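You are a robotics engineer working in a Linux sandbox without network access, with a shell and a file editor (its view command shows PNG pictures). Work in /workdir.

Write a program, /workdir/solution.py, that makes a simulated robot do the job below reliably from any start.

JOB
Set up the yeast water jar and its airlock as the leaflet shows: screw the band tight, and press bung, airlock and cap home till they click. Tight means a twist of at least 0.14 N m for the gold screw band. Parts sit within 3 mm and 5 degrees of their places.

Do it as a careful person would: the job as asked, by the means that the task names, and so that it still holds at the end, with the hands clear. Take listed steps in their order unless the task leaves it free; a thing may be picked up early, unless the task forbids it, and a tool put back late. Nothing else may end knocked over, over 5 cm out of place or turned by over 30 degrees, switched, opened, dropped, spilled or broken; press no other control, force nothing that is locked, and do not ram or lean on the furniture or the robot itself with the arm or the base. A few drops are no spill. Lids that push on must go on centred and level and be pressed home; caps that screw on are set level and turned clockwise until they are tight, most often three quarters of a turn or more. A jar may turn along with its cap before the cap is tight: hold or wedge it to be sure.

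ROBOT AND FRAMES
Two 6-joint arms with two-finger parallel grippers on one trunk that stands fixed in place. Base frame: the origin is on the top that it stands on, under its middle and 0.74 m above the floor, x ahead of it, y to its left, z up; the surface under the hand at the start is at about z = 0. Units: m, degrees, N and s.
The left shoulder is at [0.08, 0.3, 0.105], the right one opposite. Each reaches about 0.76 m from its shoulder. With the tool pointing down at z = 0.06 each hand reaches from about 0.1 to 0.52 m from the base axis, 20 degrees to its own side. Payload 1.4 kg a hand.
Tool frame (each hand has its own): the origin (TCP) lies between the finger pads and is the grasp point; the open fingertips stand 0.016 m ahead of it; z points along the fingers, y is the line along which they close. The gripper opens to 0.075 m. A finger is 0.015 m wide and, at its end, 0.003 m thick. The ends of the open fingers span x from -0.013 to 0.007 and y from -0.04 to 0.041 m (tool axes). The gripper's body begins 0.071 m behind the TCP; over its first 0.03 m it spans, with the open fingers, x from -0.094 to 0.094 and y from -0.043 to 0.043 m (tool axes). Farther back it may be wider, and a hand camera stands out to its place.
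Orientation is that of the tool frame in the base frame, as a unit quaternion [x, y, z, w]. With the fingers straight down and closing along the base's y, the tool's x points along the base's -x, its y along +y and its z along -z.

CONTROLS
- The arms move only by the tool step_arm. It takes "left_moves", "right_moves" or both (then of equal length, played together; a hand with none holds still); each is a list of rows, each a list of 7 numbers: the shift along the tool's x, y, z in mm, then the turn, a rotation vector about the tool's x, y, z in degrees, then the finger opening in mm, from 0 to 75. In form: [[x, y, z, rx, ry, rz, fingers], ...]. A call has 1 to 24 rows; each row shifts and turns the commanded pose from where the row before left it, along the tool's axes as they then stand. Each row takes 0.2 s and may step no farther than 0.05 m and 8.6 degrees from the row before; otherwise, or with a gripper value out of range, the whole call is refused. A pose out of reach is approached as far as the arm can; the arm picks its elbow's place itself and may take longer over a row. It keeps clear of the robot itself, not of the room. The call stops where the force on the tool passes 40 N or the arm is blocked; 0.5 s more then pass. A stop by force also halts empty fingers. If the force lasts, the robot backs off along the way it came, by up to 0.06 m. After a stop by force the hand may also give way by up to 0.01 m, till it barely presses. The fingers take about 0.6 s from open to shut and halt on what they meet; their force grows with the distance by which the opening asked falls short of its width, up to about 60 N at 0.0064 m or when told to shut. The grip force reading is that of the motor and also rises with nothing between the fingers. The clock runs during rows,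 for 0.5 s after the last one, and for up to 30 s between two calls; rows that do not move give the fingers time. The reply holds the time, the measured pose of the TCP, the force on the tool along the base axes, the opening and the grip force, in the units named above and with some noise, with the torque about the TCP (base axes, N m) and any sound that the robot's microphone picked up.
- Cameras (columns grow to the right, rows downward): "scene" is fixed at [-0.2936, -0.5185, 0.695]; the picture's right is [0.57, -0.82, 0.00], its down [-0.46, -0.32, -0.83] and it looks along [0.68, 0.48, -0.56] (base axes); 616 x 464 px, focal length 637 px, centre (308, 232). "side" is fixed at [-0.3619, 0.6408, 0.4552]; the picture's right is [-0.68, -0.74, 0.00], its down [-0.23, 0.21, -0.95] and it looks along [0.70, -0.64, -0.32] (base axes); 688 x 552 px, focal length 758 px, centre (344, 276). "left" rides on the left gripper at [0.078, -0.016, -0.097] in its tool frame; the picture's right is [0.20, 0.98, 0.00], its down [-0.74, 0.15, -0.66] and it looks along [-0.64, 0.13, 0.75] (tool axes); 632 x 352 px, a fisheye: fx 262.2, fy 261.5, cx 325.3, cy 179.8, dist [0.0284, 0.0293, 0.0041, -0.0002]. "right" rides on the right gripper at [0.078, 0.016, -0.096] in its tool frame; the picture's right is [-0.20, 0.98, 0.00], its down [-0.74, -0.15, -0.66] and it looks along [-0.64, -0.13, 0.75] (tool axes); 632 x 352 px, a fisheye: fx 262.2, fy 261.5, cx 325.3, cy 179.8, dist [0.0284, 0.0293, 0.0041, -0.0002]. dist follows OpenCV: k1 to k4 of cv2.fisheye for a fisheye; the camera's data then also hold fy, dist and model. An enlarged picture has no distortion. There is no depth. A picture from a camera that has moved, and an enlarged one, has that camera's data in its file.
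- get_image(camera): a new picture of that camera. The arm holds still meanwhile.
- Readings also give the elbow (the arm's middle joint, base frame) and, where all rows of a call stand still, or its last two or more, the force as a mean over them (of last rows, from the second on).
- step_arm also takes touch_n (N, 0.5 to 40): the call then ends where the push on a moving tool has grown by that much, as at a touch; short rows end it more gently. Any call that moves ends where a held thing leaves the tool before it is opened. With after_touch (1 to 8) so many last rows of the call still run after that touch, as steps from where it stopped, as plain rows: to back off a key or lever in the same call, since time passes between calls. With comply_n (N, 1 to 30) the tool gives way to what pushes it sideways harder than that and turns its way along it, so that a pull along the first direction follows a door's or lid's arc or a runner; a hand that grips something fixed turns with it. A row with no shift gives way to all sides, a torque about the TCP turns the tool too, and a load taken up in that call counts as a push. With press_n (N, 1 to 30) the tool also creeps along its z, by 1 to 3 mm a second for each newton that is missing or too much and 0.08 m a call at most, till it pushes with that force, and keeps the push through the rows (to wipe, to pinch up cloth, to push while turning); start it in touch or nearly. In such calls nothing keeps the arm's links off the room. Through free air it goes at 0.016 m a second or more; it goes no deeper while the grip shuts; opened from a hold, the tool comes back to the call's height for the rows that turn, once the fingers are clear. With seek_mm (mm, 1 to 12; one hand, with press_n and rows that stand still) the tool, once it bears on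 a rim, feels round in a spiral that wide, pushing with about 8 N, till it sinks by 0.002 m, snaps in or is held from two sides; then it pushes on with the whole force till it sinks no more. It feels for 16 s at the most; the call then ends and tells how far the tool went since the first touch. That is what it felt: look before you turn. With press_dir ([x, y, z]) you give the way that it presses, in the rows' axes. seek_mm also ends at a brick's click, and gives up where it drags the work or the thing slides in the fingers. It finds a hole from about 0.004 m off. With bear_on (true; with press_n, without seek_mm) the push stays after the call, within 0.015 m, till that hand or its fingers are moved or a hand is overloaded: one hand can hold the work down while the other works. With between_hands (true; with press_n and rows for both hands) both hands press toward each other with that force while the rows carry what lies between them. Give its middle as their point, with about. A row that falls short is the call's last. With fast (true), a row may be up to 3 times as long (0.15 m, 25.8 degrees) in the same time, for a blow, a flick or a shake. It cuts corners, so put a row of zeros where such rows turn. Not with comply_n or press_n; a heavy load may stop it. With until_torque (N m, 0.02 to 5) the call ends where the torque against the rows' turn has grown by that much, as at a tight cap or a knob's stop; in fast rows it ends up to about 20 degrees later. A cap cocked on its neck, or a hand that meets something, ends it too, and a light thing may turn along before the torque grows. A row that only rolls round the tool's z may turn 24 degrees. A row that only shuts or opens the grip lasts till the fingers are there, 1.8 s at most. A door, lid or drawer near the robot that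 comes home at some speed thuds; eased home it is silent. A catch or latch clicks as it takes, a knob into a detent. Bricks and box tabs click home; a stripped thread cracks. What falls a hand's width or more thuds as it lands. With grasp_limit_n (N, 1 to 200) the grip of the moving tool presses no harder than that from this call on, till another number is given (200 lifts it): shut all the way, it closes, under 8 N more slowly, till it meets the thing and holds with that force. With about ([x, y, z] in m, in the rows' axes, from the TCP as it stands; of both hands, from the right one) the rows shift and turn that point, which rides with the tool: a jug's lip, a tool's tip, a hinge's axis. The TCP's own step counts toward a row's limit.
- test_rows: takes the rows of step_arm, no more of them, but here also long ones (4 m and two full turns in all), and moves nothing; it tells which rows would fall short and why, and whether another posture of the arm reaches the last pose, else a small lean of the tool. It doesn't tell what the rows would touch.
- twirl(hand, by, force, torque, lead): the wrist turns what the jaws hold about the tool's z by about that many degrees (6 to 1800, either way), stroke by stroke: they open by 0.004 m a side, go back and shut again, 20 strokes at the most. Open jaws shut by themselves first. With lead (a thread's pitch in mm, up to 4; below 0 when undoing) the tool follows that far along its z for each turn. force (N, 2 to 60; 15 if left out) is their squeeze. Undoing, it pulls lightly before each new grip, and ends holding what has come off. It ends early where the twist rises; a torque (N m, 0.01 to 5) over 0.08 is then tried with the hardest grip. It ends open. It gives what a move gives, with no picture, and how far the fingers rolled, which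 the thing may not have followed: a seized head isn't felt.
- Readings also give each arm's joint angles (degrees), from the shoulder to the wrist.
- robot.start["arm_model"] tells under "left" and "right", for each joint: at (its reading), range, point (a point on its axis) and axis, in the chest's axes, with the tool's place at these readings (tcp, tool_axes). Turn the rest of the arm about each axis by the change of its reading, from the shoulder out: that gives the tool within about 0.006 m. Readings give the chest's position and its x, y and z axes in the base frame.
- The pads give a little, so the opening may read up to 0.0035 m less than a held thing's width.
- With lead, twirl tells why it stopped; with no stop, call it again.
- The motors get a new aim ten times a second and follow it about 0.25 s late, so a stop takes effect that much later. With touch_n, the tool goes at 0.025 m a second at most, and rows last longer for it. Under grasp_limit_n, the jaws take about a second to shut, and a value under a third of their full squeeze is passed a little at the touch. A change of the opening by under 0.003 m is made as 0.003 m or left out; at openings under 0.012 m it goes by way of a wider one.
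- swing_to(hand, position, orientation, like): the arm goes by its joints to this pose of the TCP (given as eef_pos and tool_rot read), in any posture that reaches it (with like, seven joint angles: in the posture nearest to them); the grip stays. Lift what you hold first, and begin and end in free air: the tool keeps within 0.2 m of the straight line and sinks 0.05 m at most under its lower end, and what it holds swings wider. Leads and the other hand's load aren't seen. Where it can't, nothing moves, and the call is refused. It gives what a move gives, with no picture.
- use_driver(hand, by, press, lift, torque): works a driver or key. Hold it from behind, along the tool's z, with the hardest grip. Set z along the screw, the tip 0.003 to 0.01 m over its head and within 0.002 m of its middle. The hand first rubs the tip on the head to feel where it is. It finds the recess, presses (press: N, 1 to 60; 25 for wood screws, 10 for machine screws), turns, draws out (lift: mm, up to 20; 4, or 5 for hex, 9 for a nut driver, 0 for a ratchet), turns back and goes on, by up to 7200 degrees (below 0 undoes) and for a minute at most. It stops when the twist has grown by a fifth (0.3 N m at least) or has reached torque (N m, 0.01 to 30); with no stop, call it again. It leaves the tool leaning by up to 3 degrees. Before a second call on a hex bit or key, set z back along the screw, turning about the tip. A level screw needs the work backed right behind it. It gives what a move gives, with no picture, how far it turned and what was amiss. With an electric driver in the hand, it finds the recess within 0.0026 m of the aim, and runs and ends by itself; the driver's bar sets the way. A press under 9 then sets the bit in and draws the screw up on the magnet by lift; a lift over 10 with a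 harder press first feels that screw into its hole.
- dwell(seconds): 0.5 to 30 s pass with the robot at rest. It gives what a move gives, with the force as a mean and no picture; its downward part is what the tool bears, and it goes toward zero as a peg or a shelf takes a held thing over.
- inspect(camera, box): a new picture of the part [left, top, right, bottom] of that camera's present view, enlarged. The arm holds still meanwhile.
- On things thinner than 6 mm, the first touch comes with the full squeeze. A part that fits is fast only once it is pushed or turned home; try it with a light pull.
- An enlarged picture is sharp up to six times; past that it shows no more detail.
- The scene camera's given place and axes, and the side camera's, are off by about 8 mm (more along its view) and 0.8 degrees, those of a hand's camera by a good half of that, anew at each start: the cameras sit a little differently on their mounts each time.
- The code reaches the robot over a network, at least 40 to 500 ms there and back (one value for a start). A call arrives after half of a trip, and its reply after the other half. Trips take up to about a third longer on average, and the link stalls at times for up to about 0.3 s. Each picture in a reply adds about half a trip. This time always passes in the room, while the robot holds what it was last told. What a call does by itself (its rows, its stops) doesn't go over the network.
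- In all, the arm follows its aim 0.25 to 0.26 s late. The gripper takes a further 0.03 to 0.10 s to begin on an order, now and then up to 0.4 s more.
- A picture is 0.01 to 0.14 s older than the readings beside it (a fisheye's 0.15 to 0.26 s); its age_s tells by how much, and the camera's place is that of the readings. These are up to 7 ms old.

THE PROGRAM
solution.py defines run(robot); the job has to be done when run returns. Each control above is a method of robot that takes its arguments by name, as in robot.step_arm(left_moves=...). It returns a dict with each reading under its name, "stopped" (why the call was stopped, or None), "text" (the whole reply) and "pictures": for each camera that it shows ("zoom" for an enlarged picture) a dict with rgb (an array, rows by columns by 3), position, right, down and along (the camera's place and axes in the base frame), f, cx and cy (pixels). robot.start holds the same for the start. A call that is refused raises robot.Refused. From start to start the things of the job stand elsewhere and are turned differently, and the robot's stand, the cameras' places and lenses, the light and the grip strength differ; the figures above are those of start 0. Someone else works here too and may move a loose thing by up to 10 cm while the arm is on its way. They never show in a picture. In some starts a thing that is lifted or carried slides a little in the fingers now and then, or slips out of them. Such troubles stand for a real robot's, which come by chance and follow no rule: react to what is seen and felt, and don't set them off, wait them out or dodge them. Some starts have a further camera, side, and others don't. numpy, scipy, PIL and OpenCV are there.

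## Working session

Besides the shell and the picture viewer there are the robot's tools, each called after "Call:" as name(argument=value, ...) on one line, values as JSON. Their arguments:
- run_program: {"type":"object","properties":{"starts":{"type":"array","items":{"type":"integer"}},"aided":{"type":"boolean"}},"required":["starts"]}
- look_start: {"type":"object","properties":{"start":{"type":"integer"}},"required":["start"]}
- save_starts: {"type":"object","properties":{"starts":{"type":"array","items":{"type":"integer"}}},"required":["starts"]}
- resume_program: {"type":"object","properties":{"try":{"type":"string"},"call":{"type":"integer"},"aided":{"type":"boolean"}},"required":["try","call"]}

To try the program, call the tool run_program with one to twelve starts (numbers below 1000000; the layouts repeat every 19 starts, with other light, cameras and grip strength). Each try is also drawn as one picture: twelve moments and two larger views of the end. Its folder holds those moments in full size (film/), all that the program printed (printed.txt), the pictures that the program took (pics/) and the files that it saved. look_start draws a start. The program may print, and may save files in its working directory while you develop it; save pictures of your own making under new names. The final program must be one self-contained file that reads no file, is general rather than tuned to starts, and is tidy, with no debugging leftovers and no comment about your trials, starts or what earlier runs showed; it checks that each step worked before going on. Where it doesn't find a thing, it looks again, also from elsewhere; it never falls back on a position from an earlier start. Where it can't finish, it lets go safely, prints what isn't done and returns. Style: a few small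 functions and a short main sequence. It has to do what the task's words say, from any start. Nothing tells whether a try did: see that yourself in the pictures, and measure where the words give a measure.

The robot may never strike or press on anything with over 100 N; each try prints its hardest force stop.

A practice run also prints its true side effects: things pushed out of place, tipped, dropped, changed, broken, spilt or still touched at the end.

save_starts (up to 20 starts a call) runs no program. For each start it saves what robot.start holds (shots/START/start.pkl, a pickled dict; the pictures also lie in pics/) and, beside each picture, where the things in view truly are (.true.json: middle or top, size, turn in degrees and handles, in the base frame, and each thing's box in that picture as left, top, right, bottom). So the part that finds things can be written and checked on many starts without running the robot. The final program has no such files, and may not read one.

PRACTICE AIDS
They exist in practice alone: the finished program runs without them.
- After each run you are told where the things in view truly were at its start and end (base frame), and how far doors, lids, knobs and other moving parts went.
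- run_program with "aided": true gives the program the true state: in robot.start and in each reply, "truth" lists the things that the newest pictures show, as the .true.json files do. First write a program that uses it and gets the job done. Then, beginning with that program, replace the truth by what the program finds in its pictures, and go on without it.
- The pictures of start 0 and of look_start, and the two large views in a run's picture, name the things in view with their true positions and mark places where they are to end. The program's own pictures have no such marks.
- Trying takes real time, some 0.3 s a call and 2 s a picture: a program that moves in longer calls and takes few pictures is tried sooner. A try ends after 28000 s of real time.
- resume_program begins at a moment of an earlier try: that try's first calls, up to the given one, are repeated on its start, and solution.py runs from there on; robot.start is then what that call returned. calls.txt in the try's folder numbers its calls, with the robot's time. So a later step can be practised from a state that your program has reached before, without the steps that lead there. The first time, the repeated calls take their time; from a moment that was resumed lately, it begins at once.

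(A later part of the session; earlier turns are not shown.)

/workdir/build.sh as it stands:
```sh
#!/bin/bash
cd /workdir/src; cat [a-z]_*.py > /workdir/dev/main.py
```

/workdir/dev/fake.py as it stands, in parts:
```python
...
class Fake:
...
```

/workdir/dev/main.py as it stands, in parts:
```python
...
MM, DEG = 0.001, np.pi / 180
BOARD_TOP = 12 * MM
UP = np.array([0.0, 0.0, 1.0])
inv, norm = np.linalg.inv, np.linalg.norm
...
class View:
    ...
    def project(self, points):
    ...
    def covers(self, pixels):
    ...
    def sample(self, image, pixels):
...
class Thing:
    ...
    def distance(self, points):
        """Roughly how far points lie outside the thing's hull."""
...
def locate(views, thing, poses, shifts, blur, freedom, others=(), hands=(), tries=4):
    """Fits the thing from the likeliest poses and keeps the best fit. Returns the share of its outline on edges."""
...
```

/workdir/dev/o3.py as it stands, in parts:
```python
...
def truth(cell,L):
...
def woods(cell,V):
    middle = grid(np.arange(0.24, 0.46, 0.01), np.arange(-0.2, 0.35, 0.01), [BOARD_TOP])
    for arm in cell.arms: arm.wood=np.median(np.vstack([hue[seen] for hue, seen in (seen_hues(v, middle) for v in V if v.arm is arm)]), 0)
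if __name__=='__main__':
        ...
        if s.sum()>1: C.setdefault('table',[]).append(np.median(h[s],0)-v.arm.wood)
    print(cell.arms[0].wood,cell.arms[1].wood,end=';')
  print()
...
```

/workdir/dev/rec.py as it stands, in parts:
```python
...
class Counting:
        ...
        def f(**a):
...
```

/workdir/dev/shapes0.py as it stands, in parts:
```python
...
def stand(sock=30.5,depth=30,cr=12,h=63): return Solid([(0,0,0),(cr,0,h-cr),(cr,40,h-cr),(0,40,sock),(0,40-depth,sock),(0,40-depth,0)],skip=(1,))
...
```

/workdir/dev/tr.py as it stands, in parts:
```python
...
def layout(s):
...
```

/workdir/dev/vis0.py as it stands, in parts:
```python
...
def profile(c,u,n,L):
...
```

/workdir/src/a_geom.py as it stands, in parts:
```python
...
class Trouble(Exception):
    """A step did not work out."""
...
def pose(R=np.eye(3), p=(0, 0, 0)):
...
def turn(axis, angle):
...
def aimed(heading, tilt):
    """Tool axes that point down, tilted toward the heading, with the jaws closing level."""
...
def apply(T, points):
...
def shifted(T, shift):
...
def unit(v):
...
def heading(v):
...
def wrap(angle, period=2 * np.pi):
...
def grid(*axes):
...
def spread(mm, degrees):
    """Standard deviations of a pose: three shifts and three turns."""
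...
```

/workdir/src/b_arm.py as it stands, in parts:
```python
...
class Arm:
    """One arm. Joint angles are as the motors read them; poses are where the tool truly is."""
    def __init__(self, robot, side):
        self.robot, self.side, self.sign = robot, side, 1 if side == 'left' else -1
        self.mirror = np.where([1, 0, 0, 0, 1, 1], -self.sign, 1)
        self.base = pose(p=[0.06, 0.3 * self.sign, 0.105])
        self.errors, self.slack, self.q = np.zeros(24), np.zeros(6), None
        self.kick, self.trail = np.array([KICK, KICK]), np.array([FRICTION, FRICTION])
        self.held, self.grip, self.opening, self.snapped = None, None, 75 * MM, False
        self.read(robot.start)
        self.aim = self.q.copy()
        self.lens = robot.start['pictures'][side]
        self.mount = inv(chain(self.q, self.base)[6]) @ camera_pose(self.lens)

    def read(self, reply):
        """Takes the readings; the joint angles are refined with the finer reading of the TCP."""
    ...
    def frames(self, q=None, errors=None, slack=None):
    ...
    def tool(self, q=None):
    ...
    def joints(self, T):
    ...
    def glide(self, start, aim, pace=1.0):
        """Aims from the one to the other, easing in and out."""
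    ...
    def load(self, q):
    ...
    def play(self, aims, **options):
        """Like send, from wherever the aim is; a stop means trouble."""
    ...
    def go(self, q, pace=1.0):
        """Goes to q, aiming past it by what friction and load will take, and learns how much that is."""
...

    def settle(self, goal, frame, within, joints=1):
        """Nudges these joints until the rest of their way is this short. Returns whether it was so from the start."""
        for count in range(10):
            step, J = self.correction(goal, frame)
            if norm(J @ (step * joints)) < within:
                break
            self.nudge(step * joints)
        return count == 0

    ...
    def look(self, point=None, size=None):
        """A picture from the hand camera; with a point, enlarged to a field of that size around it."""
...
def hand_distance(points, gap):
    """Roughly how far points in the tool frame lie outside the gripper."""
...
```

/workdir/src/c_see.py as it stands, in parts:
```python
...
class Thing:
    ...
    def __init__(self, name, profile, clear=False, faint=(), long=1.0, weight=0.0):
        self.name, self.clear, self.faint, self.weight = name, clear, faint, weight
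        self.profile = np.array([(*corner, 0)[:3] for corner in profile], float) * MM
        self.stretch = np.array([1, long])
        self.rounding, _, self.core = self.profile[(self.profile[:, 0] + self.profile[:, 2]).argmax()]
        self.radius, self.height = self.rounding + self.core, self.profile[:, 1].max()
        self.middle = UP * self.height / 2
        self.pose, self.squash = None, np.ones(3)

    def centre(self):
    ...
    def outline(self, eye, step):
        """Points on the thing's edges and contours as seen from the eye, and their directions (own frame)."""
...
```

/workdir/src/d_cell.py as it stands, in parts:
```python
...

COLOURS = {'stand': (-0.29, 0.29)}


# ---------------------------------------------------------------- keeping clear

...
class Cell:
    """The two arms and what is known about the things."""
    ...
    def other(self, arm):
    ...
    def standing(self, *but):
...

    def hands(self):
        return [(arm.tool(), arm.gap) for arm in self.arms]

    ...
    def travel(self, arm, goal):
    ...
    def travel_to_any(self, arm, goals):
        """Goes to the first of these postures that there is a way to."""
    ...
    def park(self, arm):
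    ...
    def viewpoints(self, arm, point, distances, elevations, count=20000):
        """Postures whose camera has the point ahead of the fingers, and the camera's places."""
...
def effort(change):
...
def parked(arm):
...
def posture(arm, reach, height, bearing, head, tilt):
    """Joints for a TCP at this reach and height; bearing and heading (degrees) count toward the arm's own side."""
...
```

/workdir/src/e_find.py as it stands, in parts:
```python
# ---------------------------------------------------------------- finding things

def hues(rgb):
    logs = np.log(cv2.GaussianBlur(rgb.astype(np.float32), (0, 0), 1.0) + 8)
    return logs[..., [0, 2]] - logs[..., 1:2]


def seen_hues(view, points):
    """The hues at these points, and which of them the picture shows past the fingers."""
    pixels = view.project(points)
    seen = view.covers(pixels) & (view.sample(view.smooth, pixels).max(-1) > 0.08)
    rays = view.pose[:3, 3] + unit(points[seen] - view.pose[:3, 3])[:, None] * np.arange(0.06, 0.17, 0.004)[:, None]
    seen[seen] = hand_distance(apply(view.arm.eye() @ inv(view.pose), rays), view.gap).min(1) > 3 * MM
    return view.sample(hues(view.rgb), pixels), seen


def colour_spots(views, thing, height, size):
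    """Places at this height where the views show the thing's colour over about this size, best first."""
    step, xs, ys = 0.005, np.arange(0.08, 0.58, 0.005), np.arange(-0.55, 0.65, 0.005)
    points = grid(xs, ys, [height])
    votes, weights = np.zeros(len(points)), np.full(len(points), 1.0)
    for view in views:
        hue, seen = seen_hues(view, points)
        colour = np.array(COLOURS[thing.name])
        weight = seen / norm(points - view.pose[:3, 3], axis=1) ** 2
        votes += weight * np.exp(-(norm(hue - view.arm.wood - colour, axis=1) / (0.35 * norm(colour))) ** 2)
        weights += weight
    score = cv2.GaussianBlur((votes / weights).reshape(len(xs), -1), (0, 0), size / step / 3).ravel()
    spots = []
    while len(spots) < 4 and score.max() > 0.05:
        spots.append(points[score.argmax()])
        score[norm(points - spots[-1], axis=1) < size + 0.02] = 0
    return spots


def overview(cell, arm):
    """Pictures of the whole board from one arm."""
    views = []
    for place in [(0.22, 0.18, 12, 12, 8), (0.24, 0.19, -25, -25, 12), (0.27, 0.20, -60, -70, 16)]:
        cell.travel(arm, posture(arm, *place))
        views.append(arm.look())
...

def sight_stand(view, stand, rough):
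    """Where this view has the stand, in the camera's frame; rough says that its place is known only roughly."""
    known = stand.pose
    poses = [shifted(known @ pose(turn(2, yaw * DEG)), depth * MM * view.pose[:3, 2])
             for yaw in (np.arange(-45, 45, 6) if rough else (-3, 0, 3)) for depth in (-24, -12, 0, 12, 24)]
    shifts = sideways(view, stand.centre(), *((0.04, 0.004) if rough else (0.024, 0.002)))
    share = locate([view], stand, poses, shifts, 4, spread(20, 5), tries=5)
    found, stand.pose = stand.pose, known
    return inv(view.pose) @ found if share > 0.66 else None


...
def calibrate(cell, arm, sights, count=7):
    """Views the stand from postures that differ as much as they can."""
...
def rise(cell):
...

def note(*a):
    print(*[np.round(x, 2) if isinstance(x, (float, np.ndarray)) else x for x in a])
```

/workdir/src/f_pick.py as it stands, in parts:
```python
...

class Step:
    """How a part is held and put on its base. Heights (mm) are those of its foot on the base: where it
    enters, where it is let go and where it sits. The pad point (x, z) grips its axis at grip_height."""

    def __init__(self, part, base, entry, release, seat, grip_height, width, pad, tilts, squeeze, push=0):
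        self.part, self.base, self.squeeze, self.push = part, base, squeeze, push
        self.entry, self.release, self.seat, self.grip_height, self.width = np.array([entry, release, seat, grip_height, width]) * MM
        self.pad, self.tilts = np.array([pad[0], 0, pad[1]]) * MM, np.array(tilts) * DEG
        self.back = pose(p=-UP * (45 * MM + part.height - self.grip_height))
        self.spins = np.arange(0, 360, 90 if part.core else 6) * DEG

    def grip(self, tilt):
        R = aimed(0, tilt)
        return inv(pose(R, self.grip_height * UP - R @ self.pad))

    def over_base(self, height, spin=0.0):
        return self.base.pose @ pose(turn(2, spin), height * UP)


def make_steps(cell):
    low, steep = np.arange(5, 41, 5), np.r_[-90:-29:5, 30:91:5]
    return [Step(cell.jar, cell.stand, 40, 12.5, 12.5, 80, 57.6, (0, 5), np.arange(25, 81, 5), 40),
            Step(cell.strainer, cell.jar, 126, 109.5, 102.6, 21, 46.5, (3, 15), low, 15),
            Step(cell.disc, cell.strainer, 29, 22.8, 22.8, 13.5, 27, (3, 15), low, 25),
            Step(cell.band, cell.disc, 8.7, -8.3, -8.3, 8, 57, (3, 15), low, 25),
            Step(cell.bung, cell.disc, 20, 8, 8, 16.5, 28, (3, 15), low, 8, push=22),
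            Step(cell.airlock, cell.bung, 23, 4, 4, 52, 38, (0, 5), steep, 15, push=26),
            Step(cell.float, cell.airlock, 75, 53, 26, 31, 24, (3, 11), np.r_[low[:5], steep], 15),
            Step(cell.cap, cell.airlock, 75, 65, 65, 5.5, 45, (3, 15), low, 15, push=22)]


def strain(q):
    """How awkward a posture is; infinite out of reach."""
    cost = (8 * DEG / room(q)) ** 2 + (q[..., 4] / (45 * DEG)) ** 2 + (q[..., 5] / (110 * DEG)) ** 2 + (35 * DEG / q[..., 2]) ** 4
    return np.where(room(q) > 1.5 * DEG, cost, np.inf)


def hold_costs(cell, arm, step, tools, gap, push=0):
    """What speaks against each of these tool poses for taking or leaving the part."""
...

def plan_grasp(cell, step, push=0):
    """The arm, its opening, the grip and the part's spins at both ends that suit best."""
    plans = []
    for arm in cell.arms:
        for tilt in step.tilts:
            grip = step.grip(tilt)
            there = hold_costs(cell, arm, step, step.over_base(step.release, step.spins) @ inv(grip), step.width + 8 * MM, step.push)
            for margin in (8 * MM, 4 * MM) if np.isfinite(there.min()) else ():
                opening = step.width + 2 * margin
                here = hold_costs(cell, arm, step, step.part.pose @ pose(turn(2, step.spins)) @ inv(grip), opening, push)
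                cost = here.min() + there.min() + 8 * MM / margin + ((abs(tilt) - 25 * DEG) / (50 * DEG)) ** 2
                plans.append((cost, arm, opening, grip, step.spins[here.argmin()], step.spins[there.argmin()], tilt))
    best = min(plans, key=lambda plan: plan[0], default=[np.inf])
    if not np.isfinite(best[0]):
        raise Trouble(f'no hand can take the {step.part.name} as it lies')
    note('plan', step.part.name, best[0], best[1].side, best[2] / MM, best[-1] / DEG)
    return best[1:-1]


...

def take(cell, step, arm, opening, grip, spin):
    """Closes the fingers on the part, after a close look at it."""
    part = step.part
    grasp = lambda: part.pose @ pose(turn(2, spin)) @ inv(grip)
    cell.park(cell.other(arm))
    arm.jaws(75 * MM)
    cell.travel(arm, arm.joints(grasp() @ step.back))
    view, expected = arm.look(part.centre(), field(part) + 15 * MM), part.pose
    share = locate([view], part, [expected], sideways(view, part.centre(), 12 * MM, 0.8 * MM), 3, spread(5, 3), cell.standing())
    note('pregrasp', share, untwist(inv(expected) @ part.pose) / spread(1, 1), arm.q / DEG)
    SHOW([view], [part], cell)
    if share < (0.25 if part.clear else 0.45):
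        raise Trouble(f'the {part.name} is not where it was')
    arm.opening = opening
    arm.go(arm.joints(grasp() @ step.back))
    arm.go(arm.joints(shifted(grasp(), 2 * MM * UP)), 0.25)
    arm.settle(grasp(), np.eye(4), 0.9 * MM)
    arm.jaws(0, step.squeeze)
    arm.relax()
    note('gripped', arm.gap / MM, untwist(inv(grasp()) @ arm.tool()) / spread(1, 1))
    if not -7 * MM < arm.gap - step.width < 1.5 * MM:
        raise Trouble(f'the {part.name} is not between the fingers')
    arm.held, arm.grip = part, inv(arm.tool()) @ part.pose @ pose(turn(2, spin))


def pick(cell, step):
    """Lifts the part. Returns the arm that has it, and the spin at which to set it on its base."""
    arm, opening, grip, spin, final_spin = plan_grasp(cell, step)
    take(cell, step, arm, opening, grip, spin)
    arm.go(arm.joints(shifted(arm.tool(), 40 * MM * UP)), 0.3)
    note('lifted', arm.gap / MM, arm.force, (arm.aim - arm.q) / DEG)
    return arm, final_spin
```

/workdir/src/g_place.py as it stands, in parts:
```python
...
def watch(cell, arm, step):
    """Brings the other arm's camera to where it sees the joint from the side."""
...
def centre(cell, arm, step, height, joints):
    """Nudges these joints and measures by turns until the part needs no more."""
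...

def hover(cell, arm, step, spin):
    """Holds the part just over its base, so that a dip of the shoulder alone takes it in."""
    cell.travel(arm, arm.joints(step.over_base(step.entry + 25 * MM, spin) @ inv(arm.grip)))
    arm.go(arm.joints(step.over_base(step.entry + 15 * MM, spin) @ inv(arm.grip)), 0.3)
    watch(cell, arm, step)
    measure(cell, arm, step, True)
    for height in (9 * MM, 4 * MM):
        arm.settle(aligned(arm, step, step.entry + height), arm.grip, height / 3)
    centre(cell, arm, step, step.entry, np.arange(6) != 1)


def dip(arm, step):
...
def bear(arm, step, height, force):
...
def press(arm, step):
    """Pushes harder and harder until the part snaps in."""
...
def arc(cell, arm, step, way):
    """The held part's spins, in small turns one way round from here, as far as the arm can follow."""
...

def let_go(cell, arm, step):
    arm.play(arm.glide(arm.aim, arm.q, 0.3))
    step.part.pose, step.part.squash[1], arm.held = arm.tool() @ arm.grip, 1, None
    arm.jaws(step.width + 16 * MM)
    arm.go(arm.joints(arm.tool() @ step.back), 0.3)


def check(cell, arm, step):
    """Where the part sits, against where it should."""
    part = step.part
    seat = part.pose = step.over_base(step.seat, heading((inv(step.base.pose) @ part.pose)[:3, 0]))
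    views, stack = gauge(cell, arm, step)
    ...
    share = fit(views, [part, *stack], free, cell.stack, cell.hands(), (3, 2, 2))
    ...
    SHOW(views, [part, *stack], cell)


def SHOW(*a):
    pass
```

```bash
cd /workdir; python3 - <<'E'
p='src/e_find.py';s=open(p).read()
i=s.index('def sight_stand')
s='''# ---------------------------------------------------------------- finding things

def seen_colours(view, points, things=()):
    """The colours at these points (two hues and a shade, all as logarithms), and which of them the picture shows."""
    pixels, eye = view.project(points), view.pose[:3, 3]
    logs = np.log(view.sample(view.smooth, pixels) + 0.03)
    seen = view.covers(pixels) & (logs.max(-1) > np.log(0.11))
    rays = eye + unit(points[seen] - eye)[:, None] * np.arange(0.06, 0.17, 0.004)[:, None]
    seen[seen] = hand_distance(apply(view.arm.eye() @ inv(view.pose), rays), view.gap).min(1) > 3 * MM
    for thing in things:
        rays = points[seen, None] + unit(eye - points[seen])[:, None] * np.arange(-0.02, 0.16, 0.008)[:, None]
        seen[seen] = thing.distance(rays).min(1) > 0
    return np.c_[logs[:, [0, 2]] - logs[:, 1:2], 0.25 * logs.mean(1)], seen


def wood_colour(views):
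    middle = grid(np.arange(0.24, 0.46, 0.01), np.arange(-0.2, 0.35, 0.01), [BOARD_TOP])
    return np.median(np.vstack([colours[seen] for colours, seen in (seen_colours(view, middle) for view in views)]), 0)


def colour_spots(cell, views, thing):
    """Places where the views show a patch of the thing's colour and size, with their scores, best first."""
    step, size, colour = 4 * MM, 2 * min(thing.radius, 0.05), np.array(COLOURS[thing.name])
    xs, ys = np.arange(0.07, 0.6, step), np.arange(-0.55, 0.65, step)
    points = grid(xs, ys, [BOARD_TOP + min(0.7 * thing.height, 1.3 * thing.radius)])
    votes, weights = np.zeros(len(points)), np.full(len(points), 2.0)
    for view in views:
        colours, seen = seen_colours(view, points, cell.standing(cell.board))
        weight = seen / norm(points - view.pose[:3, 3], axis=1) ** 2
        votes += weight * np.exp(-(norm(colours - view.arm.wood - colour, axis=1) / (0.05 + 0.25 * norm(colour))) ** 2)
        weights += weight
    near, wide = (cv2.GaussianBlur((votes / weights).reshape(len(xs), -1), (0, 0), size / step * k).ravel() for k in (0.3, 0.9))
    score, spots = near - wide, []
    if cell.board.pose is not None:
        far, side, _ = apply(inv(cell.board.pose), points).T
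        score[(far > 0.18) | (np.abs(side) > 0.46)] = 0
    while len(spots) < 4 and score.max() > max([0.01, *[0.3 * best for _, best in spots]]):
        spots.append((points[score.argmax()] * [1, 1, 0], score.max()))
        score[norm((points - spots[-1][0])[:, :2], axis=1) < size + 0.01] = 0
    return spots


def overview(cell, arm):
    """Pictures of the whole board from one arm."""
    views = []
    for place in [(0.15, 0.18, -10, 25, 30), (0.18, 0.19, 10, -40, 25), (0.15, 0.18, -45, -35, 25), (0.3, 0.18, -65, -40, 35)]:
        with suppress(Trouble):
            cell.travel(arm, posture(arm, *place))
            views.append(arm.look())
    arm.wood = wood_colour(views) if arm.wood is None else arm.wood
    return views


def find_board(cell, views):
    poses = pose(p=grid([0.29, 0.35, 0.41], np.arange(-0.12, 0.25, 0.06), [0]))
    shifts = grid(*[np.arange(-32, 33, 4)] * 2, [0]) * MM
    return locate(views, cell.board, poses, shifts, 2, spread([20, 20, 1], [0.2, 0.2, 3]), cell.standing(), tries=2)


def resting_poses(cell, thing, spot):
    """The ways in which the thing may stand or lie with its middle over the spot."""
    ways = [(0, yaw) for yaw in (range(0, 90, 10) if thing.core else [0])]
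    if not thing.core:
        ways += [(180, 0)] + [(tilt, yaw) for tilt in ((90, 45) if thing.clear else (90,)) for yaw in range(0, 360, 15)]
    tilt, yaw = np.array(ways).T * DEG
    low = np.min(np.outer(np.cos(tilt), thing.profile[:, 1] - thing.middle[2]) - np.outer(np.sin(tilt), thing.profile[:, 0]), 1)
    floor = BOARD_TOP * (cell.board.distance(spot[None] + UP * BOARD_TOP / 2)[0] < 0)
    return pose(turn(2, yaw) @ turn(1, tilt), spot + (floor - low)[:, None] * UP) @ pose(p=-thing.middle)


def find(cell, views, thing):
    """Tries the thing's outline at the spots of its colour and keeps the best."""
    thing.pose, fits = None, []
    others = cell.standing(cell.board)
    for spot, score in colour_spots(cell, views, thing):
        showing = [view for view in views if seen_colours(view, spot[None] + UP * 0.03, others)[1][0]]
        showing = sorted(showing, key=lambda view: norm(view.pose[:3, 3] - spot))[:4]
        if showing:
            shifts = grid(*[np.arange(-12, 13, 2)] * 2, [0]) * MM
            share = locate(showing, thing, resting_poses(cell, thing, spot), shifts, 1.2, spread(3, 8), others, tries=5)
            fits.append((share + score, thing.pose, share, score, len(showing)))
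    return fits


'''+s[i:]
open(p,'w').write(s)
p='src/d_cell.py';s=open(p).read()
s=s.replace("COLOURS = {'stand': (-0.29, 0.29)}","""COLOURS = {'stand': (-0.3, 0.29, -0.08), 'cap': (-0.58, 0.71, -0.17), 'float': (0.13, -0.89, -0.07), 'bung': (0.68, -0.03, -0.2),
           'strainer': (-0.39, -0.24, -0.1), 'rest': (0.19, -0.23, -0.06), 'band': (0.23, -0.45, -0.17), 'jar': (0.25, -0.16, -0.19),
           'disc': (-0.07, 0.14, 0), 'airlock': (-0.1, 0.14, -0.05)}""")
open(p,'w').write(s)
p='src/b_arm.py';s=open(p).read()
s=s.replace("""        self.held, self.grip, self.opening, self.snapped = None, None, 75 * MM, False
""","""        self.held, self.grip, self.opening, self.snapped, self.wood = None, None, 75 * MM, False, None
""")
open(p,'w').write(s)
p='dev/o3.py';s=open(p).read()
s=s.replace('seen_hues','seen_colours').replace("print(cell.arms[0].wood,cell.arms[1].wood,end=';')","")
open(p,'w').write(s)
E
./build.sh; python3 dev/o3.py
cat > dev/o4.py <<'E'
from o3 import *
import time
def err(th,T,P):
    a=apply(T,th.middle)-apply(P,th.middle);ang=np.arccos(np.clip(T[:3,2]@P[:3,2],-1,1))
    if th.core: ang=max(ang,abs(wrap(heading(T[:3,0])-heading(P[:3,0]),np.pi/2)))
    return norm(a)/MM,ang/DEG
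for d in sys.argv[1:]:
    cell,V,D=load(d);V=[v for v in V if v.tag=='over'];woods(cell,V);n=int(d.split('start')[1]);T=truth(cell,tr.layout(n));t=time.time()
    sh=find_board(cell,V);print(n,'board %.2f %.0f %.1f'%(sh,*err(cell.board,cell.board.pose,T['board'])),end=' | ')
    for name in list(COLOURS)[1:]:
        th=cell.things[name];F=sorted(find(cell,V,th),key=lambda f:-f[0])
        if not F: print(name,'NONE',end=' | ');th.pose=None;continue
        th.pose=F[0][1];e=err(th,th.pose,T[name])
        print(name[:3],'%d+%d'%(F[0][2]*100,F[0][3]*100),*['(%d+%d)'%(f[2]*100,f[3]*100) for f in F[1:2]],'%.0f/%.0f'%e,'BAD' if e[0]>8 or e[1]>12 else '',end='|')
    print(round(time.time()-t))
E
(python3 dev/o4.py runs/024_* > /tmp/a.txt 2>&1 &); OMP_NUM_THREADS=1 python3 dev/o4.py runs/025_*; sleep 25; cat /tmp/a.txt
```

```text
stand 41 [-0.3   0.3  -0.09] [-0.32 -0.26  0.28  0.3  -0.15 -0.05]
jar 30 [ 0.25 -0.16 -0.19] [ 0.18  0.3  -0.24 -0.09 -0.22 -0.16]
disc 27 [-0.07  0.14  0.  ] [-0.08 -0.04  0.12  0.16 -0.02  0.06]
band 23 [ 0.23 -0.43 -0.18] [ 0.2   0.26 -0.53 -0.22 -0.21 -0.15]
bung 33 [ 0.69 -0.03 -0.22] [ 0.67  0.72 -0.07  0.01 -0.25 -0.18]
airlock 29 [-0.1   0.13 -0.05] [-0.12 -0.08  0.11  0.16 -0.07 -0.03]
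float 35 [ 0.13 -0.9  -0.11] [ 0.06  0.16 -0.96 -0.77 -0.15 -0.06]
cap 38 [-0.58  0.71 -0.15] [-0.61 -0.5   0.67  0.73 -0.19 -0.13]
rest 47 [ 0.19 -0.23 -0.06] [ 0.18  0.22 -0.24 -0.22 -0.1  -0.04]
table 34 [ 0.14 -0.14 -0.06] [ 0.07  0.15 -0.16 -0.06 -0.08 -0.  ]
strainer 15 [-0.4  -0.24 -0.1 ] [-0.45 -0.34 -0.28 -0.21 -0.14 -0.08]
105 board 0.64 2 0.3 | cap 51+52 1/4 |flo 53+43 (61+14) 2/3 |bun 55+47 2/6 |str 60+18 4/4 |res 82+48 (62+23) 1/1 |ban 62+22 (47+18) 4/3 |jar 50+17 (27+27) 4/6 |dis 53+30 (37+35) 5/0 |air 47+36 (44+22) 1/1 |53
106 board 0.86 1 0.1 | cap 55+47 2/6 |flo 57+47 (55+14) 1/2 |bun 57+46 2/2 |str 67+16 1/3 |res 86+45 (45+22) 2/0 |ban 61+33 1/3 |jar 52+22 (38+16) 1/0 |dis 61+30 (48+29) 2/2 |air 60+46 (38+17) 4/3 |54
107 board 0.78 2 0.4 | cap 50+52 4/10 |flo 70+43 (54+13) 3/3 |bung NONE | str 68+7 5/7 |res 77+47 (64+26) 2/0 |ban 64+18 (50+8) 4/2 |jar 39+22 (33+23) 6/32 BAD|dis 60+29 (48+28) 3/2 |air 51+36 (41+20) 2/1 |53
108 board 0.78 1 0.2 | cap 55+49 3/2 |flo 84+32 (84+21) 11/90 BAD|bun 56+45 1/3 |str 74+15 1/1 |res 88+47 (50+20) 2/1 |ban 69+22 1/1 |jar 51+24 (43+16) 3/3 |dis 69+30 (44+33) 2/0 |air 54+39 (51+14) 3/1 |55
109 board 0.76 2 0.2 | cap 56+41 2/7 |flo 50+48 4/1 |bun 53+47 2/3 |str 58+18 3/7 |res 70+43 (55+22) 3/0 |ban 59+26 (52+14) 4/2 |jar 50+20 (44+24) 451/5 BAD|dis 56+29 (39+36) 4/2 |air 58+33 (35+19) 1/4 |53
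110 board 0.69 2 0.3 | cap 47+46 6/5 |flo 61+46 2/1 |bun 49+47 2/2 |str 64+18 4/4 |res 70+49 (47+23) 3/1 |ban 60+27 4/176 BAD|jar 49+33 (39+24) 1/2 |dis 53+30 (39+34) 2/1 |air 47+35 (41+19) 3/5 |51
111 board 0.74 2 0.3 | cap 43+51 2/11 |flo 61+36 (48+22) 4/90 BAD|bun 66+26 6/4 |str 57+18 3/2 |res 58+48 (46+25) 2/2 |ban 53+17 (40+24) 5/3 |jar 43+18 (36+20) 563/3 BAD|dis 60+31 (38+29) 3/179 BAD|air 38+46 (50+19) 11/66 BAD|55
112 board 0.85 2 0.2 | cap 48+50 1/7 |flo 55+47 2/176 BAD|bun 53+47 1/1 |str 55+19 2/174 BAD|res 84+48 (55+28) 1/1 |ban 60+29 (40+14) 2/3 |jar 38+19 (35+19) 38/9 BAD|dis 62+31 (54+27) 1/1 |air 51+38 (40+20) 1/63 BAD|56
```

```bash
cd /workdir; python3 - <<'E'
p='src/e_find.py';s=open(p).read()
i=s.index('def find(');j=s.index('def sight_stand')
s=s[:i]+'''def close_view(cell, point, size):
    """An enlarged picture of the point, from the nearest arm that can see it."""
    for arm in sorted(cell.arms, key=lambda arm: norm(arm.base[:3, 3] - point)):
        if not arm.held:
            with suppress(Trouble):
                if not cell.other(arm).held:
                    cell.park(cell.other(arm))
                q, eyes = cell.viewpoints(arm, point, (0.22, 0.4), (35, 75))
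                rays = point + unit(eyes - point)[:, None] * np.arange(0.02, 0.25, 0.01)[:, None]
                hidden = sum(thing.distance(rays).min(1) < size / 4 for thing in cell.standing(cell.board))
                cell.travel_to_any(arm, q[np.argsort(hidden + 4 * norm(eyes - point, axis=1) + 0.1 * effort(q - arm.q))])
                return arm.look(point, size)
    raise Trouble('no camera can get a close view')


def field(thing):
    return np.hypot(thing.height, 2 * thing.radius) + 45 * MM


def find(cell, views, thing):
    """Takes a close look at the spots of the thing's colour and keeps the best fit of its outline."""
    thing.pose, fits = None, [(0, 0, None)]
    for spot, score in colour_spots(cell, views, thing):
        view = close_view(cell, spot + UP * (BOARD_TOP + min(thing.height / 2, 2 * thing.radius)), field(thing) + 15 * MM)
        reach, blur = (12 * MM + thing.height / 6, 5)
        shifts = grid(*[np.arange(-reach, reach, reach / 14)] * 2, [0])
        shares = []
        for poses, freedom, odds in resting_poses(cell, thing, spot):
            share = locate([view], thing, poses, shifts, blur, freedom, cell.standing(cell.board), tries=min(len(poses), 5))
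            fits.append((odds * share + score / 2, share, thing.pose))
            shares.append(share)
        note('spot', thing.name, spot[:2] / MM, score, np.array(shares))
        thing.pose = max(fits, key=lambda entry: entry[0])[2]
        SHOW([view], [thing], cell)
        thing.pose = None
        if max(fits, key=lambda entry: entry[0])[1] > 1.5 * thing.least:
            break
    _, share, T = max(fits, key=lambda entry: entry[0])
    thing.pose = T if share > thing.least else None


'''+s[j:]
i=s.index('def resting_poses(');j=s.index('def close_view')
s=s[:i]+'''def resting(cell, thing, spot, tilt, yaws):
    """The thing's poses with its middle over the spot, on the board or beside it."""
    low = np.min(np.cos(tilt) * (thing.profile[:, 1] - thing.middle[2]) - np.sin(tilt) * thing.profile[:, 0])
    floor = BOARD_TOP * (cell.board.distance(spot + UP * BOARD_TOP / 2) < 0)
    return pose(turn(2, np.array(yaws) * DEG) @ turn(1, tilt), spot + (floor - low) * UP) @ pose(p=-thing.middle)


def resting_poses(cell, thing, spot):
    """The ways in which the thing may stand, lie or lean: their poses, how freely they vary and how likely they are."""
    if thing.core:
        return [(resting(cell, thing, spot, 0, range(0, 90, 6)), spread([6, 6, 2], [1, 1, 6]), 1)]
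    lying = np.concatenate([resting(cell, thing, spot, tilt * DEG, range(0, 360, 12)) for tilt in ((90, 45) if thing.clear else (90,))])
    return [(resting(cell, thing, spot, 0, [0]), spread([6, 6, 2], 2), 1), (lying, spread(3, 8), 0.95),
            (resting(cell, thing, spot, np.pi, [0]), spread([6, 6, 2], 2), 0.8)]


'''+s[i:i]+s[j:]
s=s.replace("0.3 * best for","0.5 * best for")
i=s.index('def note(')
s=s[:i]+'''def find_stand(cell):
    """Calibrates both arms on the stand. Returns their pictures of the board."""
    for attempt in range(4):
        with suppress(Trouble):
            cell.stand.pose, views, sights = None, [], []
            for arm in cell.arms:
                views += overview(cell, arm)
                spots = [spot for spot, _ in colour_spots(cell, views, cell.stand)] if not sights else None
                if spots:
                    cell.stand.pose = pose(p=spots[attempt // 2 % len(spots)] + BOARD_TOP * UP)
                if cell.stand.pose is None:
                    raise Trouble('no stand in sight')
                calibrate(cell, arm, sights)
                cell.park(arm)
            for view in views:
                view.pose = view.arm.frames(view.q, slack=view.slack)[6] @ view.arm.eye()
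            return views
    raise Trouble('the stand cannot be found')


def survey(cell):
    views = find_stand(cell)
    note('board', find_board(cell, views), cell.board.pose[:3, 3] / MM)
    for thing in cell.loose():
        find(cell, views, thing)
    cell.surveyed = True


'''+s[i:]
open(p,'w').write(s)

p='src/c_see.py';s=open(p).read()
s=s.replace("""        self.pose, self.squash = None, np.ones(3)
""","""        self.least = 0.27 if clear else 0.38        # the share of its outline that must lie on edges
        self.pose, self.squash = None, np.ones(3)
""")
open(p,'w').write(s)
p='src/d_cell.py';s=open(p).read()
i=s.index('COLOURS =');j=s.index('# ---------------------------------------------------------------- keeping')
s=s[:i]+'''COLOURS = {'stand': (-0.3, 0.3, -0.09), 'rest': (0.19, -0.23, -0.06), 'band': (0.23, -0.45, -0.18), 'jar': (0.25, -0.16, -0.19),
           'strainer': (-0.4, -0.24, -0.1), 'cap': (-0.58, 0.71, -0.15), 'float': (0.13, -0.9, -0.11), 'bung': (0.69, -0.03, -0.22),
           'airlock': (-0.1, 0.13, -0.05), 'disc': (-0.07, 0.14, 0.01)}


'''+s[j:]
s=s.replace('''    def hands(self):''','''    def loose(self):
        return [self.things[name] for name in COLOURS if self.things[name] not in [*self.stack, *[arm.held for arm in self.arms]]]

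    def hands(self):''')
open(p,'w').write(s)

p='src/f_pick.py';s=open(p).read()
i=s.index('def plan_grasp(');j=s.index('def take(')
s=s[:i]+'''def plan_grasp(cell, step, start, goals, push, tilts):
    """The arm, opening, grip and spin that suit best for taking the part from the start to one of the goals."""
    best = (np.inf, None)
    for rank, height in enumerate(step.grip_heights):
        for arm in cell.arms if best[0] > 9 + rank else ():
            for tilt in tilts:
                grip = step.grip(tilt, height)
                there = hold_costs(cell, arm, step, goals @ inv(grip), step.width + 8 * MM, push)
                for margin in (8 * MM, 4 * MM, 2.5 * MM) if there.min() < best[0] else ():
                    opening = step.width + 2 * margin
                    here = hold_costs(cell, arm, step, start @ pose(turn(2, step.spins)) @ inv(grip), opening)
                    cost = here.min() + there.min() + 8 * MM / margin + ((abs(tilt) - 25 * DEG) / (50 * DEG)) ** 2 + rank / 2
                    if step.screwed:
                        cost += 20 / np.isfinite(there).sum()
                    if cost < best[0]:
                        best = (cost, (arm, opening, grip, step.spins[here.argmin()]), tilt / DEG, height / MM, np.isfinite(there).sum())
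    note('plan', step.part.name, best[0], *([best[1][0].side, best[1][1] / MM, *best[2:]] if best[1] else []))
    return best[:2]


def plan_fitting(cell, step, start):
    return plan_grasp(cell, step, start, step.over_base(step.release, step.spins), step.push, step.tilts)


'''+s[j:]
i=s.index('def pick(')
s=s[:i]+'''def lift(arm):
    arm.go(arm.joints(shifted(arm.tool(), 40 * MM * UP)), 0.3)


def carry(cell, arm, step, goals, height, push=0):
    """Brings the held part this high over the best of the goals, and returns that."""
    costs = hold_costs(cell, arm, step, goals @ inv(arm.grip), arm.gap, push)
    if not np.isfinite(costs.min()):
        raise Trouble(f'the {step.part.name} cannot be set there as it is held')
    goal = goals[costs.argmin()]
    cell.travel(arm, arm.joints(shifted(goal, (height + 10 * MM) * UP) @ inv(arm.grip)))
    arm.go(arm.joints(shifted(goal, height * UP) @ inv(arm.grip)), 0.3)
    return goal


def let_go(cell, arm, step):
    arm.play(arm.glide(arm.aim, arm.q + 0 * arm.load(arm.q), 0.3))
    step.part.pose, step.part.squash[1], arm.held = arm.tool() @ arm.grip, 1, None
    arm.jaws(step.width + 16 * MM)
    arm.go(arm.joints(arm.tool() @ step.back), 0.3)


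def free_places(cell, step):
    """Poses in which to put the part down, the roomiest and handiest first."""
    part = step.part
    spots = apply(cell.board.pose, grid(np.arange(-0.12, 0.1, 0.02), np.arange(-0.36, 0.37, 0.02), [BOARD_TOP])) * [1, 1, 0]
    space = np.min([thing.distance(spots + 0.02 * UP) for thing in cell.standing(cell.board, part)], 0)
    cost = np.where(space > part.height / 2 + 15 * MM, 0.01 / np.clip(space, 1e-3, 0.1), np.inf) + norm(spots - [0.3, 0, 0], axis=1)
    for _ in range(6):
        spot = spots[cost.argmin()]
        if np.isfinite(cost.min()):
            tilt, yaws = (np.pi / 2, range(0, 360, 45)) if part is cell.airlock else (0, [0])
            yield from resting(cell, part, spot, tilt, yaws)
        cost[norm(spots - spot, axis=1) < 0.07] = np.inf


def put_down(cell, arm, step, place):
    goal = carry(cell, arm, step, place @ pose(turn(2, step.spins)), 20 * MM)
    for height in (6 * MM, 0, -3 * MM):
        arm.settle(shifted(goal, height * UP), arm.grip, 2 * MM, tries=3)
    let_go(cell, arm, step)


def relay(cell, step):
    """Moves a part that cannot be fitted from where it lies to a place from which it can."""
    for place in free_places(cell, step):
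        cost, plan = plan_grasp(cell, step, step.part.pose, place @ pose(turn(2, step.spins)), 0, step.tilts)
        if plan and plan_fitting(cell, step, place)[0] < 12:
            take(cell, step, *plan)
            lift(plan[0])
            return put_down(cell, plan[0], step, place)
    raise Trouble(f'no hand can take the {step.part.name} as it lies')


def pick(cell, step):
    """Lifts the part. Returns the arm that has it."""
    for _ in range(3):
        cost, plan = plan_fitting(cell, step, step.part.pose)
        if plan:
            take(cell, step, *plan)
            lift(plan[0])
            return plan[0]
        relay(cell, step)
    raise Trouble(f'no hand can take the {step.part.name} as it lies')


'''
i=s.index('class Step');j=s.index('def strain')
s=s[:i]+'''class Step:
    """How a part is held and put on its base. Heights (mm) are those of its foot on the base: where it enters,
    where it is let go and where it sits. The pad point (x, z) grips its axis at one of the grip heights."""

    def __init__(self, part, base, heights, grip_heights, width, pad, tilts, squeeze, push=0, screwed=False):
        self.part, self.base, self.squeeze, self.push, self.screwed = part, base, squeeze, push, screwed
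        self.entry, self.release, self.seat = np.array(heights) * MM
        self.grip_heights, self.width = np.array(grip_heights) * MM, width * MM
        self.pad, self.tilts = np.array([pad[0], 0, pad[1]]) * MM, np.array(tilts) * DEG
        self.back = pose(p=-UP * (45 * MM + part.height - self.grip_heights[0]))
        self.spins = np.arange(0, 360, 90 if part.core else 6) * DEG

    def grip(self, tilt, height):
        R = aimed(0, tilt)
        return inv(pose(R, height * UP - R @ self.pad))

    def over_base(self, height, spin=0.0):
        return self.base.pose @ pose(turn(2, spin), height * UP)


def make_steps(cell):
    low, steep = np.arange(5, 41, 5), np.r_[-90:-29:5, 30:91:5]
    return [Step(cell.jar, cell.stand, (40, 12.5, 12.5), [80], 57.6, (0, 5), np.arange(25, 81, 5), 40),
            Step(cell.strainer, cell.jar, (126, 109.5, 102.6), [21], 46.5, (3, 15), low, 15),
            Step(cell.disc, cell.strainer, (29, 22.8, 22.8), [13.5], 27, (3, 15), low, 25),
            Step(cell.band, cell.disc, (8.7, -2.5, -8.6), [8], 57, (3, 15), low, 25, screwed=True),
            Step(cell.bung, cell.disc, (20, 8, 8), [16.5], 28, (3, 15), low, 8, push=22),
            Step(cell.airlock, cell.bung, (23, 4, 4), [52, 65, 38], 38, (0, 8), steep, 15, push=24),
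            Step(cell.float, cell.airlock, (75, 53, 26), [31], 24, (3, 11), np.r_[low[:5], steep], 15),
            Step(cell.cap, cell.airlock, (75, 65, 65), [5.5], 45, (3, 15), low, 15, push=22)]


'''+s[j:]
s=s.replace("field(part) + 15 * MM), part.pose","field(part)), part.pose").replace("if share < (0.25 if part.clear else 0.45):","if share < part.least:")
open(p,'w').write(s)
p='src/b_arm.py';s=open(p).read()
s=s.replace("def settle(self, goal, frame, within, joints=1):","def settle(self, goal, frame, within, joints=1, tries=10):").replace("for count in range(10):","for count in range(tries):")
open(p,'w').write(s)

p='src/g_place.py';s=open(p).read()
i=s.index('def let_go');j=s.index('def check')
s=s[:i]+s[j:]
s=s.replace('''def hover(cell, arm, step, spin):''','''def hover(cell, arm, step):''')
s=s.replace('''    cell.travel(arm, arm.joints(step.over_base(step.entry + 25 * MM, spin) @ inv(arm.grip)))
    arm.go(arm.joints(step.over_base(step.entry + 15 * MM, spin) @ inv(arm.grip)), 0.3)
''','''    carry(cell, arm, step, step.over_base(step.release, step.spins), step.entry - step.release + 15 * MM, step.push)
''')
i=s.index('def SHOW')
s=s[:i]+'''def put_on(cell, arm, step):
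    arm.snapped = False
    hover(cell, arm, step)
    dip(arm, step)
    bear(arm, step, step.release, 0)
    if step.part is cell.float:
        centre(cell, arm, step, step.release, 1)
    if step.push:
        press(arm, step)
    if step.screwed:
        screw(cell, arm, step)
    let_go(cell, arm, step)
    if step.screwed:
        watch(cell, arm, step)
    check(cell, arm, step)


'''+s[i:]
open(p,'w').write(s)
E
./build.sh
cat > dev/t5.py <<'E'
from t4 import *
main.locate=lambda *a,**k:1
main.measure=main.check=main.press=main.centre=main.dip=lambda *a,**k:1
main.sideways=lambda *a:0
Arm.look=lambda *a:None
Arm.settle=lambda s,goal,frame,*a,**k:s.go(s.joints(goal@inv(frame)))
_j=Arm.jaws
W=[0]
def jaws(s,o,f=0): _j(s,o or W[0],f)
Arm.jaws=jaws
main.FRICTION*=0
def note(*a):
    if a[0]=='plan': print(a[1][:3],'%.0f'%a[2],*([a[3][0]+'%d'%round(a[5]),'o%d h%d'%(a[4],a[6])*(a[1]=='airlock')] if len(a)>3 else []),end='|')
main.note=note
def screw(cell,arm,step): cell.park(cell.other(arm));print('arc',4*(len(arc(cell,arm,step,1))+len(arc(cell,arm,step,-1))),end='|')
main.screw=screw
for n in map(int,sys.argv[1:]) if sys.argv[1:] else range(19):
    cell=Cell(Fake(n));L=tr.layout(n);rise(cell);t=time.time();truth(cell,L,L);cell.surveyed=True;print(n,end=': ')
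    for step in make_steps(cell):
        W[0]=step.width;step.part.weight=0;at='pick'
        try:
            arm=pick(cell,step);at='put';put_on(cell,arm,step)
        except Trouble as e:
            print('FAIL',step.part.name,at,e,end='| ')
            for a in cell.arms: a.held=None;a.go(parked(a))
        step.part.pose=step.over_base(step.seat);cell.stack.append(step.part)
    print(round(time.time()-t),int(cell.arms[0].robot.t),flush=True)
E
export OMP_NUM_THREADS=1; (python3 dev/t5.py 0 1 2 3 4 5 6 7 8 > /tmp/a.txt 2>&1 &); python3 dev/t5.py 9 10 11 12 13 14 15 16 17 18 2>&1 | cut -c1-420; sleep 20; cut -c1-420 /tmp/a.txt
```

```text
9: jar 2 r40 |FAIL jar put the jar cannot be set there as it is held| str 5 l20 |FAIL strainer put the strainer cannot be set there as it is held| dis 3 l25 |FAIL disc put the disc cannot be set there as it is held| ban 5 l30 |FAIL band put the band cannot be set there as it is held| bun 6 l25 |FAIL bung put the bung cannot be set there as it is held| air 7 r80 o54 h52|FAIL airlock put the airlock cannot be set there
10: jar 2 l25 |FAIL jar put the jar cannot be set there as it is held| str 6 l25 |FAIL strainer put the strainer cannot be set there as it is held| dis 3 l30 |FAIL disc put the disc cannot be set there as it is held| ban 5 l40 |FAIL band put the band cannot be set there as it is held| bun 7 l30 |FAIL bung put the bung cannot be set there as it is held| air 8 r80 o54 h52|FAIL airlock put the airlock cannot be set ther
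11: jar 2 l35 |FAIL jar put the jar cannot be set there as it is held| str 5 r20 |FAIL strainer put the strainer cannot be set there as it is held| dis 3 r40 |FAIL disc put the disc cannot be set there as it is held| ban 6 l40 |FAIL band put the band cannot be set there as it is held| bun 6 r25 |FAIL bung put the bung cannot be set there as it is held| air 7 r-55 o54 h52|FAIL airlock put the airlock cannot be set the
12: jar 2 l25 |FAIL jar put the jar cannot be set there as it is held| str 6 l25 |FAIL strainer put the strainer cannot be set there as it is held| dis 4 l30 |FAIL disc put the disc cannot be set there as it is held| ban 5 l40 |FAIL band put the band cannot be set there as it is held| bun 7 l30 |FAIL bung put the bung cannot be set there as it is held| air 7 r-60 o54 h52|FAIL airlock put the airlock cannot be set the
13: jar 2 l30 |FAIL jar put the jar cannot be set there as it is held| str 5 l20 |FAIL strainer put the strainer cannot be set there as it is held| dis 3 l25 |FAIL disc put the disc cannot be set there as it is held| ban 5 l35 |FAIL band put the band cannot be set there as it is held| bun 6 l25 |FAIL bung put the bung cannot be set there as it is held| air 7 l-55 o54 h52|FAIL airlock put the airlock cannot be set the
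14: jar 3 l35 |FAIL jar put the jar cannot be set there as it is held| str 5 r25 |FAIL strainer put the strainer cannot be set there as it is held| dis 3 l35 |FAIL disc put the disc cannot be set there as it is held| ban 6 l40 |FAIL band put the band cannot be set there as it is held| bun 6 r25 |FAIL bung put the bung cannot be set there as it is held| air 16 r90 o42 h38|FAIL airlock put the airlock cannot be set the
15: jar 2 l30 |FAIL jar put the jar cannot be set there as it is held| str 5 r25 |FAIL strainer put the strainer cannot be set there as it is held| dis 3 l30 |FAIL disc put the disc cannot be set there as it is held| ban 5 l35 |FAIL band put the band cannot be set there as it is held| bun 6 l25 |FAIL bung put the bung cannot be set there as it is held| air 7 r-55 o54 h52|FAIL airlock put the airlock cannot be set the
16: jar 2 l30 |FAIL jar put the jar cannot be set there as it is held| str 6 l30 |FAIL strainer put the strainer cannot be set there as it is held| dis 3 l30 |FAIL disc put the disc cannot be set there as it is held| ban 5 l40 |FAIL band put the band cannot be set there as it is held| bun 7 l30 |FAIL bung put the bung cannot be set there as it is held| air 6 r60 o54 h52|FAIL airlock put the airlock cannot be set ther
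17: jar 2 l30 |FAIL jar put the jar cannot be set there as it is held| str 5 l20 |FAIL strainer put the strainer cannot be set there as it is held| dis 3 l25 |FAIL disc put the disc cannot be set there as it is held| ban 5 l25 |FAIL band put the band cannot be set there as it is held| bun 6 l25 |FAIL bung put the bung cannot be set there as it is held| air 5 l35 o54 h52|FAIL airlock put the airlock cannot be set ther
18: jar 2 l30 |FAIL jar put the jar cannot be set there as it is held| str 6 l20 |FAIL strainer put the strainer cannot be set there as it is held| dis 3 l25 |FAIL disc put the disc cannot be set there as it is held| ban 5 l35 |FAIL band put the band cannot be set there as it is held| bun 6 l25 |FAIL bung put the bung cannot be set there as it is held| air 7 r80 o54 h52|FAIL airlock put the airlock cannot be set ther
0: jar 2 l25 |FAIL jar put the jar cannot be set there as it is held| str 5 l20 |FAIL strainer put the strainer cannot be set there as it is held| dis 3 l25 |FAIL disc put the disc cannot be set there as it is held| ban 5 l35 |FAIL band put the band cannot be set there as it is held| bun 6 l25 |FAIL bung put the bung cannot be set there as it is held| air 7 l70 o54 h52|FAIL airlock put the airlock cannot be set there
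1: jar 2 l25 |FAIL jar put the jar cannot be set there as it is held| str 5 l20 |FAIL strainer put the strainer cannot be set there as it is held| dis 3 l25 |FAIL disc put the disc cannot be set there as it is held| ban 5 l35 |FAIL band put the band cannot be set there as it is held| bun 6 l25 |FAIL bung put the bung cannot be set there as it is held| air 13 l-60 o42 h65|FAIL airlock put the airlock cannot be set the
2: jar 2 l30 |FAIL jar put the jar cannot be set there as it is held| str 6 l30 |FAIL strainer put the strainer cannot be set there as it is held| dis 3 l30 |FAIL disc put the disc cannot be set there as it is held| ban 5 l40 |FAIL band put the band cannot be set there as it is held| bun 7 l30 |FAIL bung put the bung cannot be set there as it is held| air 7 r70 o54 h52|FAIL airlock put the airlock cannot be set there
3: jar 2 l25 |FAIL jar put the jar cannot be set there as it is held| str 8 r35 |FAIL strainer put the strainer cannot be set there as it is held| dis 3 l25 |FAIL disc put the disc cannot be set there as it is held| ban 6 l25 |FAIL band put the band cannot be set there as it is held| bun 6 l25 |FAIL bung put the bung cannot be set there as it is held| air 7 r-55 o54 h52|FAIL airlock put the airlock cannot be set ther
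4: jar 2 l25 |FAIL jar put the jar cannot be set there as it is held| str 6 l20 |FAIL strainer put the strainer cannot be set there as it is held| dis 3 l25 |FAIL disc put the disc cannot be set there as it is held| ban 5 l35 |FAIL band put the band cannot be set there as it is held| bun 6 l25 |FAIL bung put the bung cannot be set there as it is held| air 7 r75 o54 h52|FAIL airlock put the airlock cannot be set there
5: jar 2 l30 |FAIL jar put the jar cannot be set there as it is held| str 5 l20 |FAIL strainer put the strainer cannot be set there as it is held| dis 3 l30 |FAIL disc put the disc cannot be set there as it is held| ban 5 l40 |FAIL band put the band cannot be set there as it is held| bun 6 l25 |FAIL bung put the bung cannot be set there as it is held| air 17 r90 o42 h38|FAIL airlock put the airlock cannot be set ther
6: jar 2 l30 |FAIL jar put the jar cannot be set there as it is held| str 5 l25 |FAIL strainer put the strainer cannot be set there as it is held| dis 3 l30 |FAIL disc put the disc cannot be set there as it is held| ban 5 l40 |FAIL band put the band cannot be set there as it is held| bun 6 l25 |FAIL bung put the bung cannot be set there as it is held| air 7 l-50 o54 h52|FAIL airlock put the airlock cannot be set ther
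7: jar 2 l30 |FAIL jar put the jar cannot be set there as it is held| str 5 l25 |FAIL strainer put the strainer cannot be set there as it is held| dis 3 l30 |FAIL disc put the disc cannot be set there as it is held| ban 5 l35 |FAIL band put the band cannot be set there as it is held| bun 7 r30 |FAIL bung put the bung cannot be set there as it is held| air 7 r75 o54 h52|FAIL airlock put the airlock cannot be set there
8: jar 2 l25 |FAIL jar put the jar cannot be set there as it is held| str 5 l20 |FAIL strainer put the strainer cannot be set there as it is held| dis 3 l25 |FAIL disc put the disc cannot be set there as it is held| ban 5 l35 |FAIL band put the band cannot be set there as it is held| bun 6 l25 |FAIL bung put the bung cannot be set there as it is held| air 7 l80 o54 h52|FAIL airlock put the airlock cannot be set there
```

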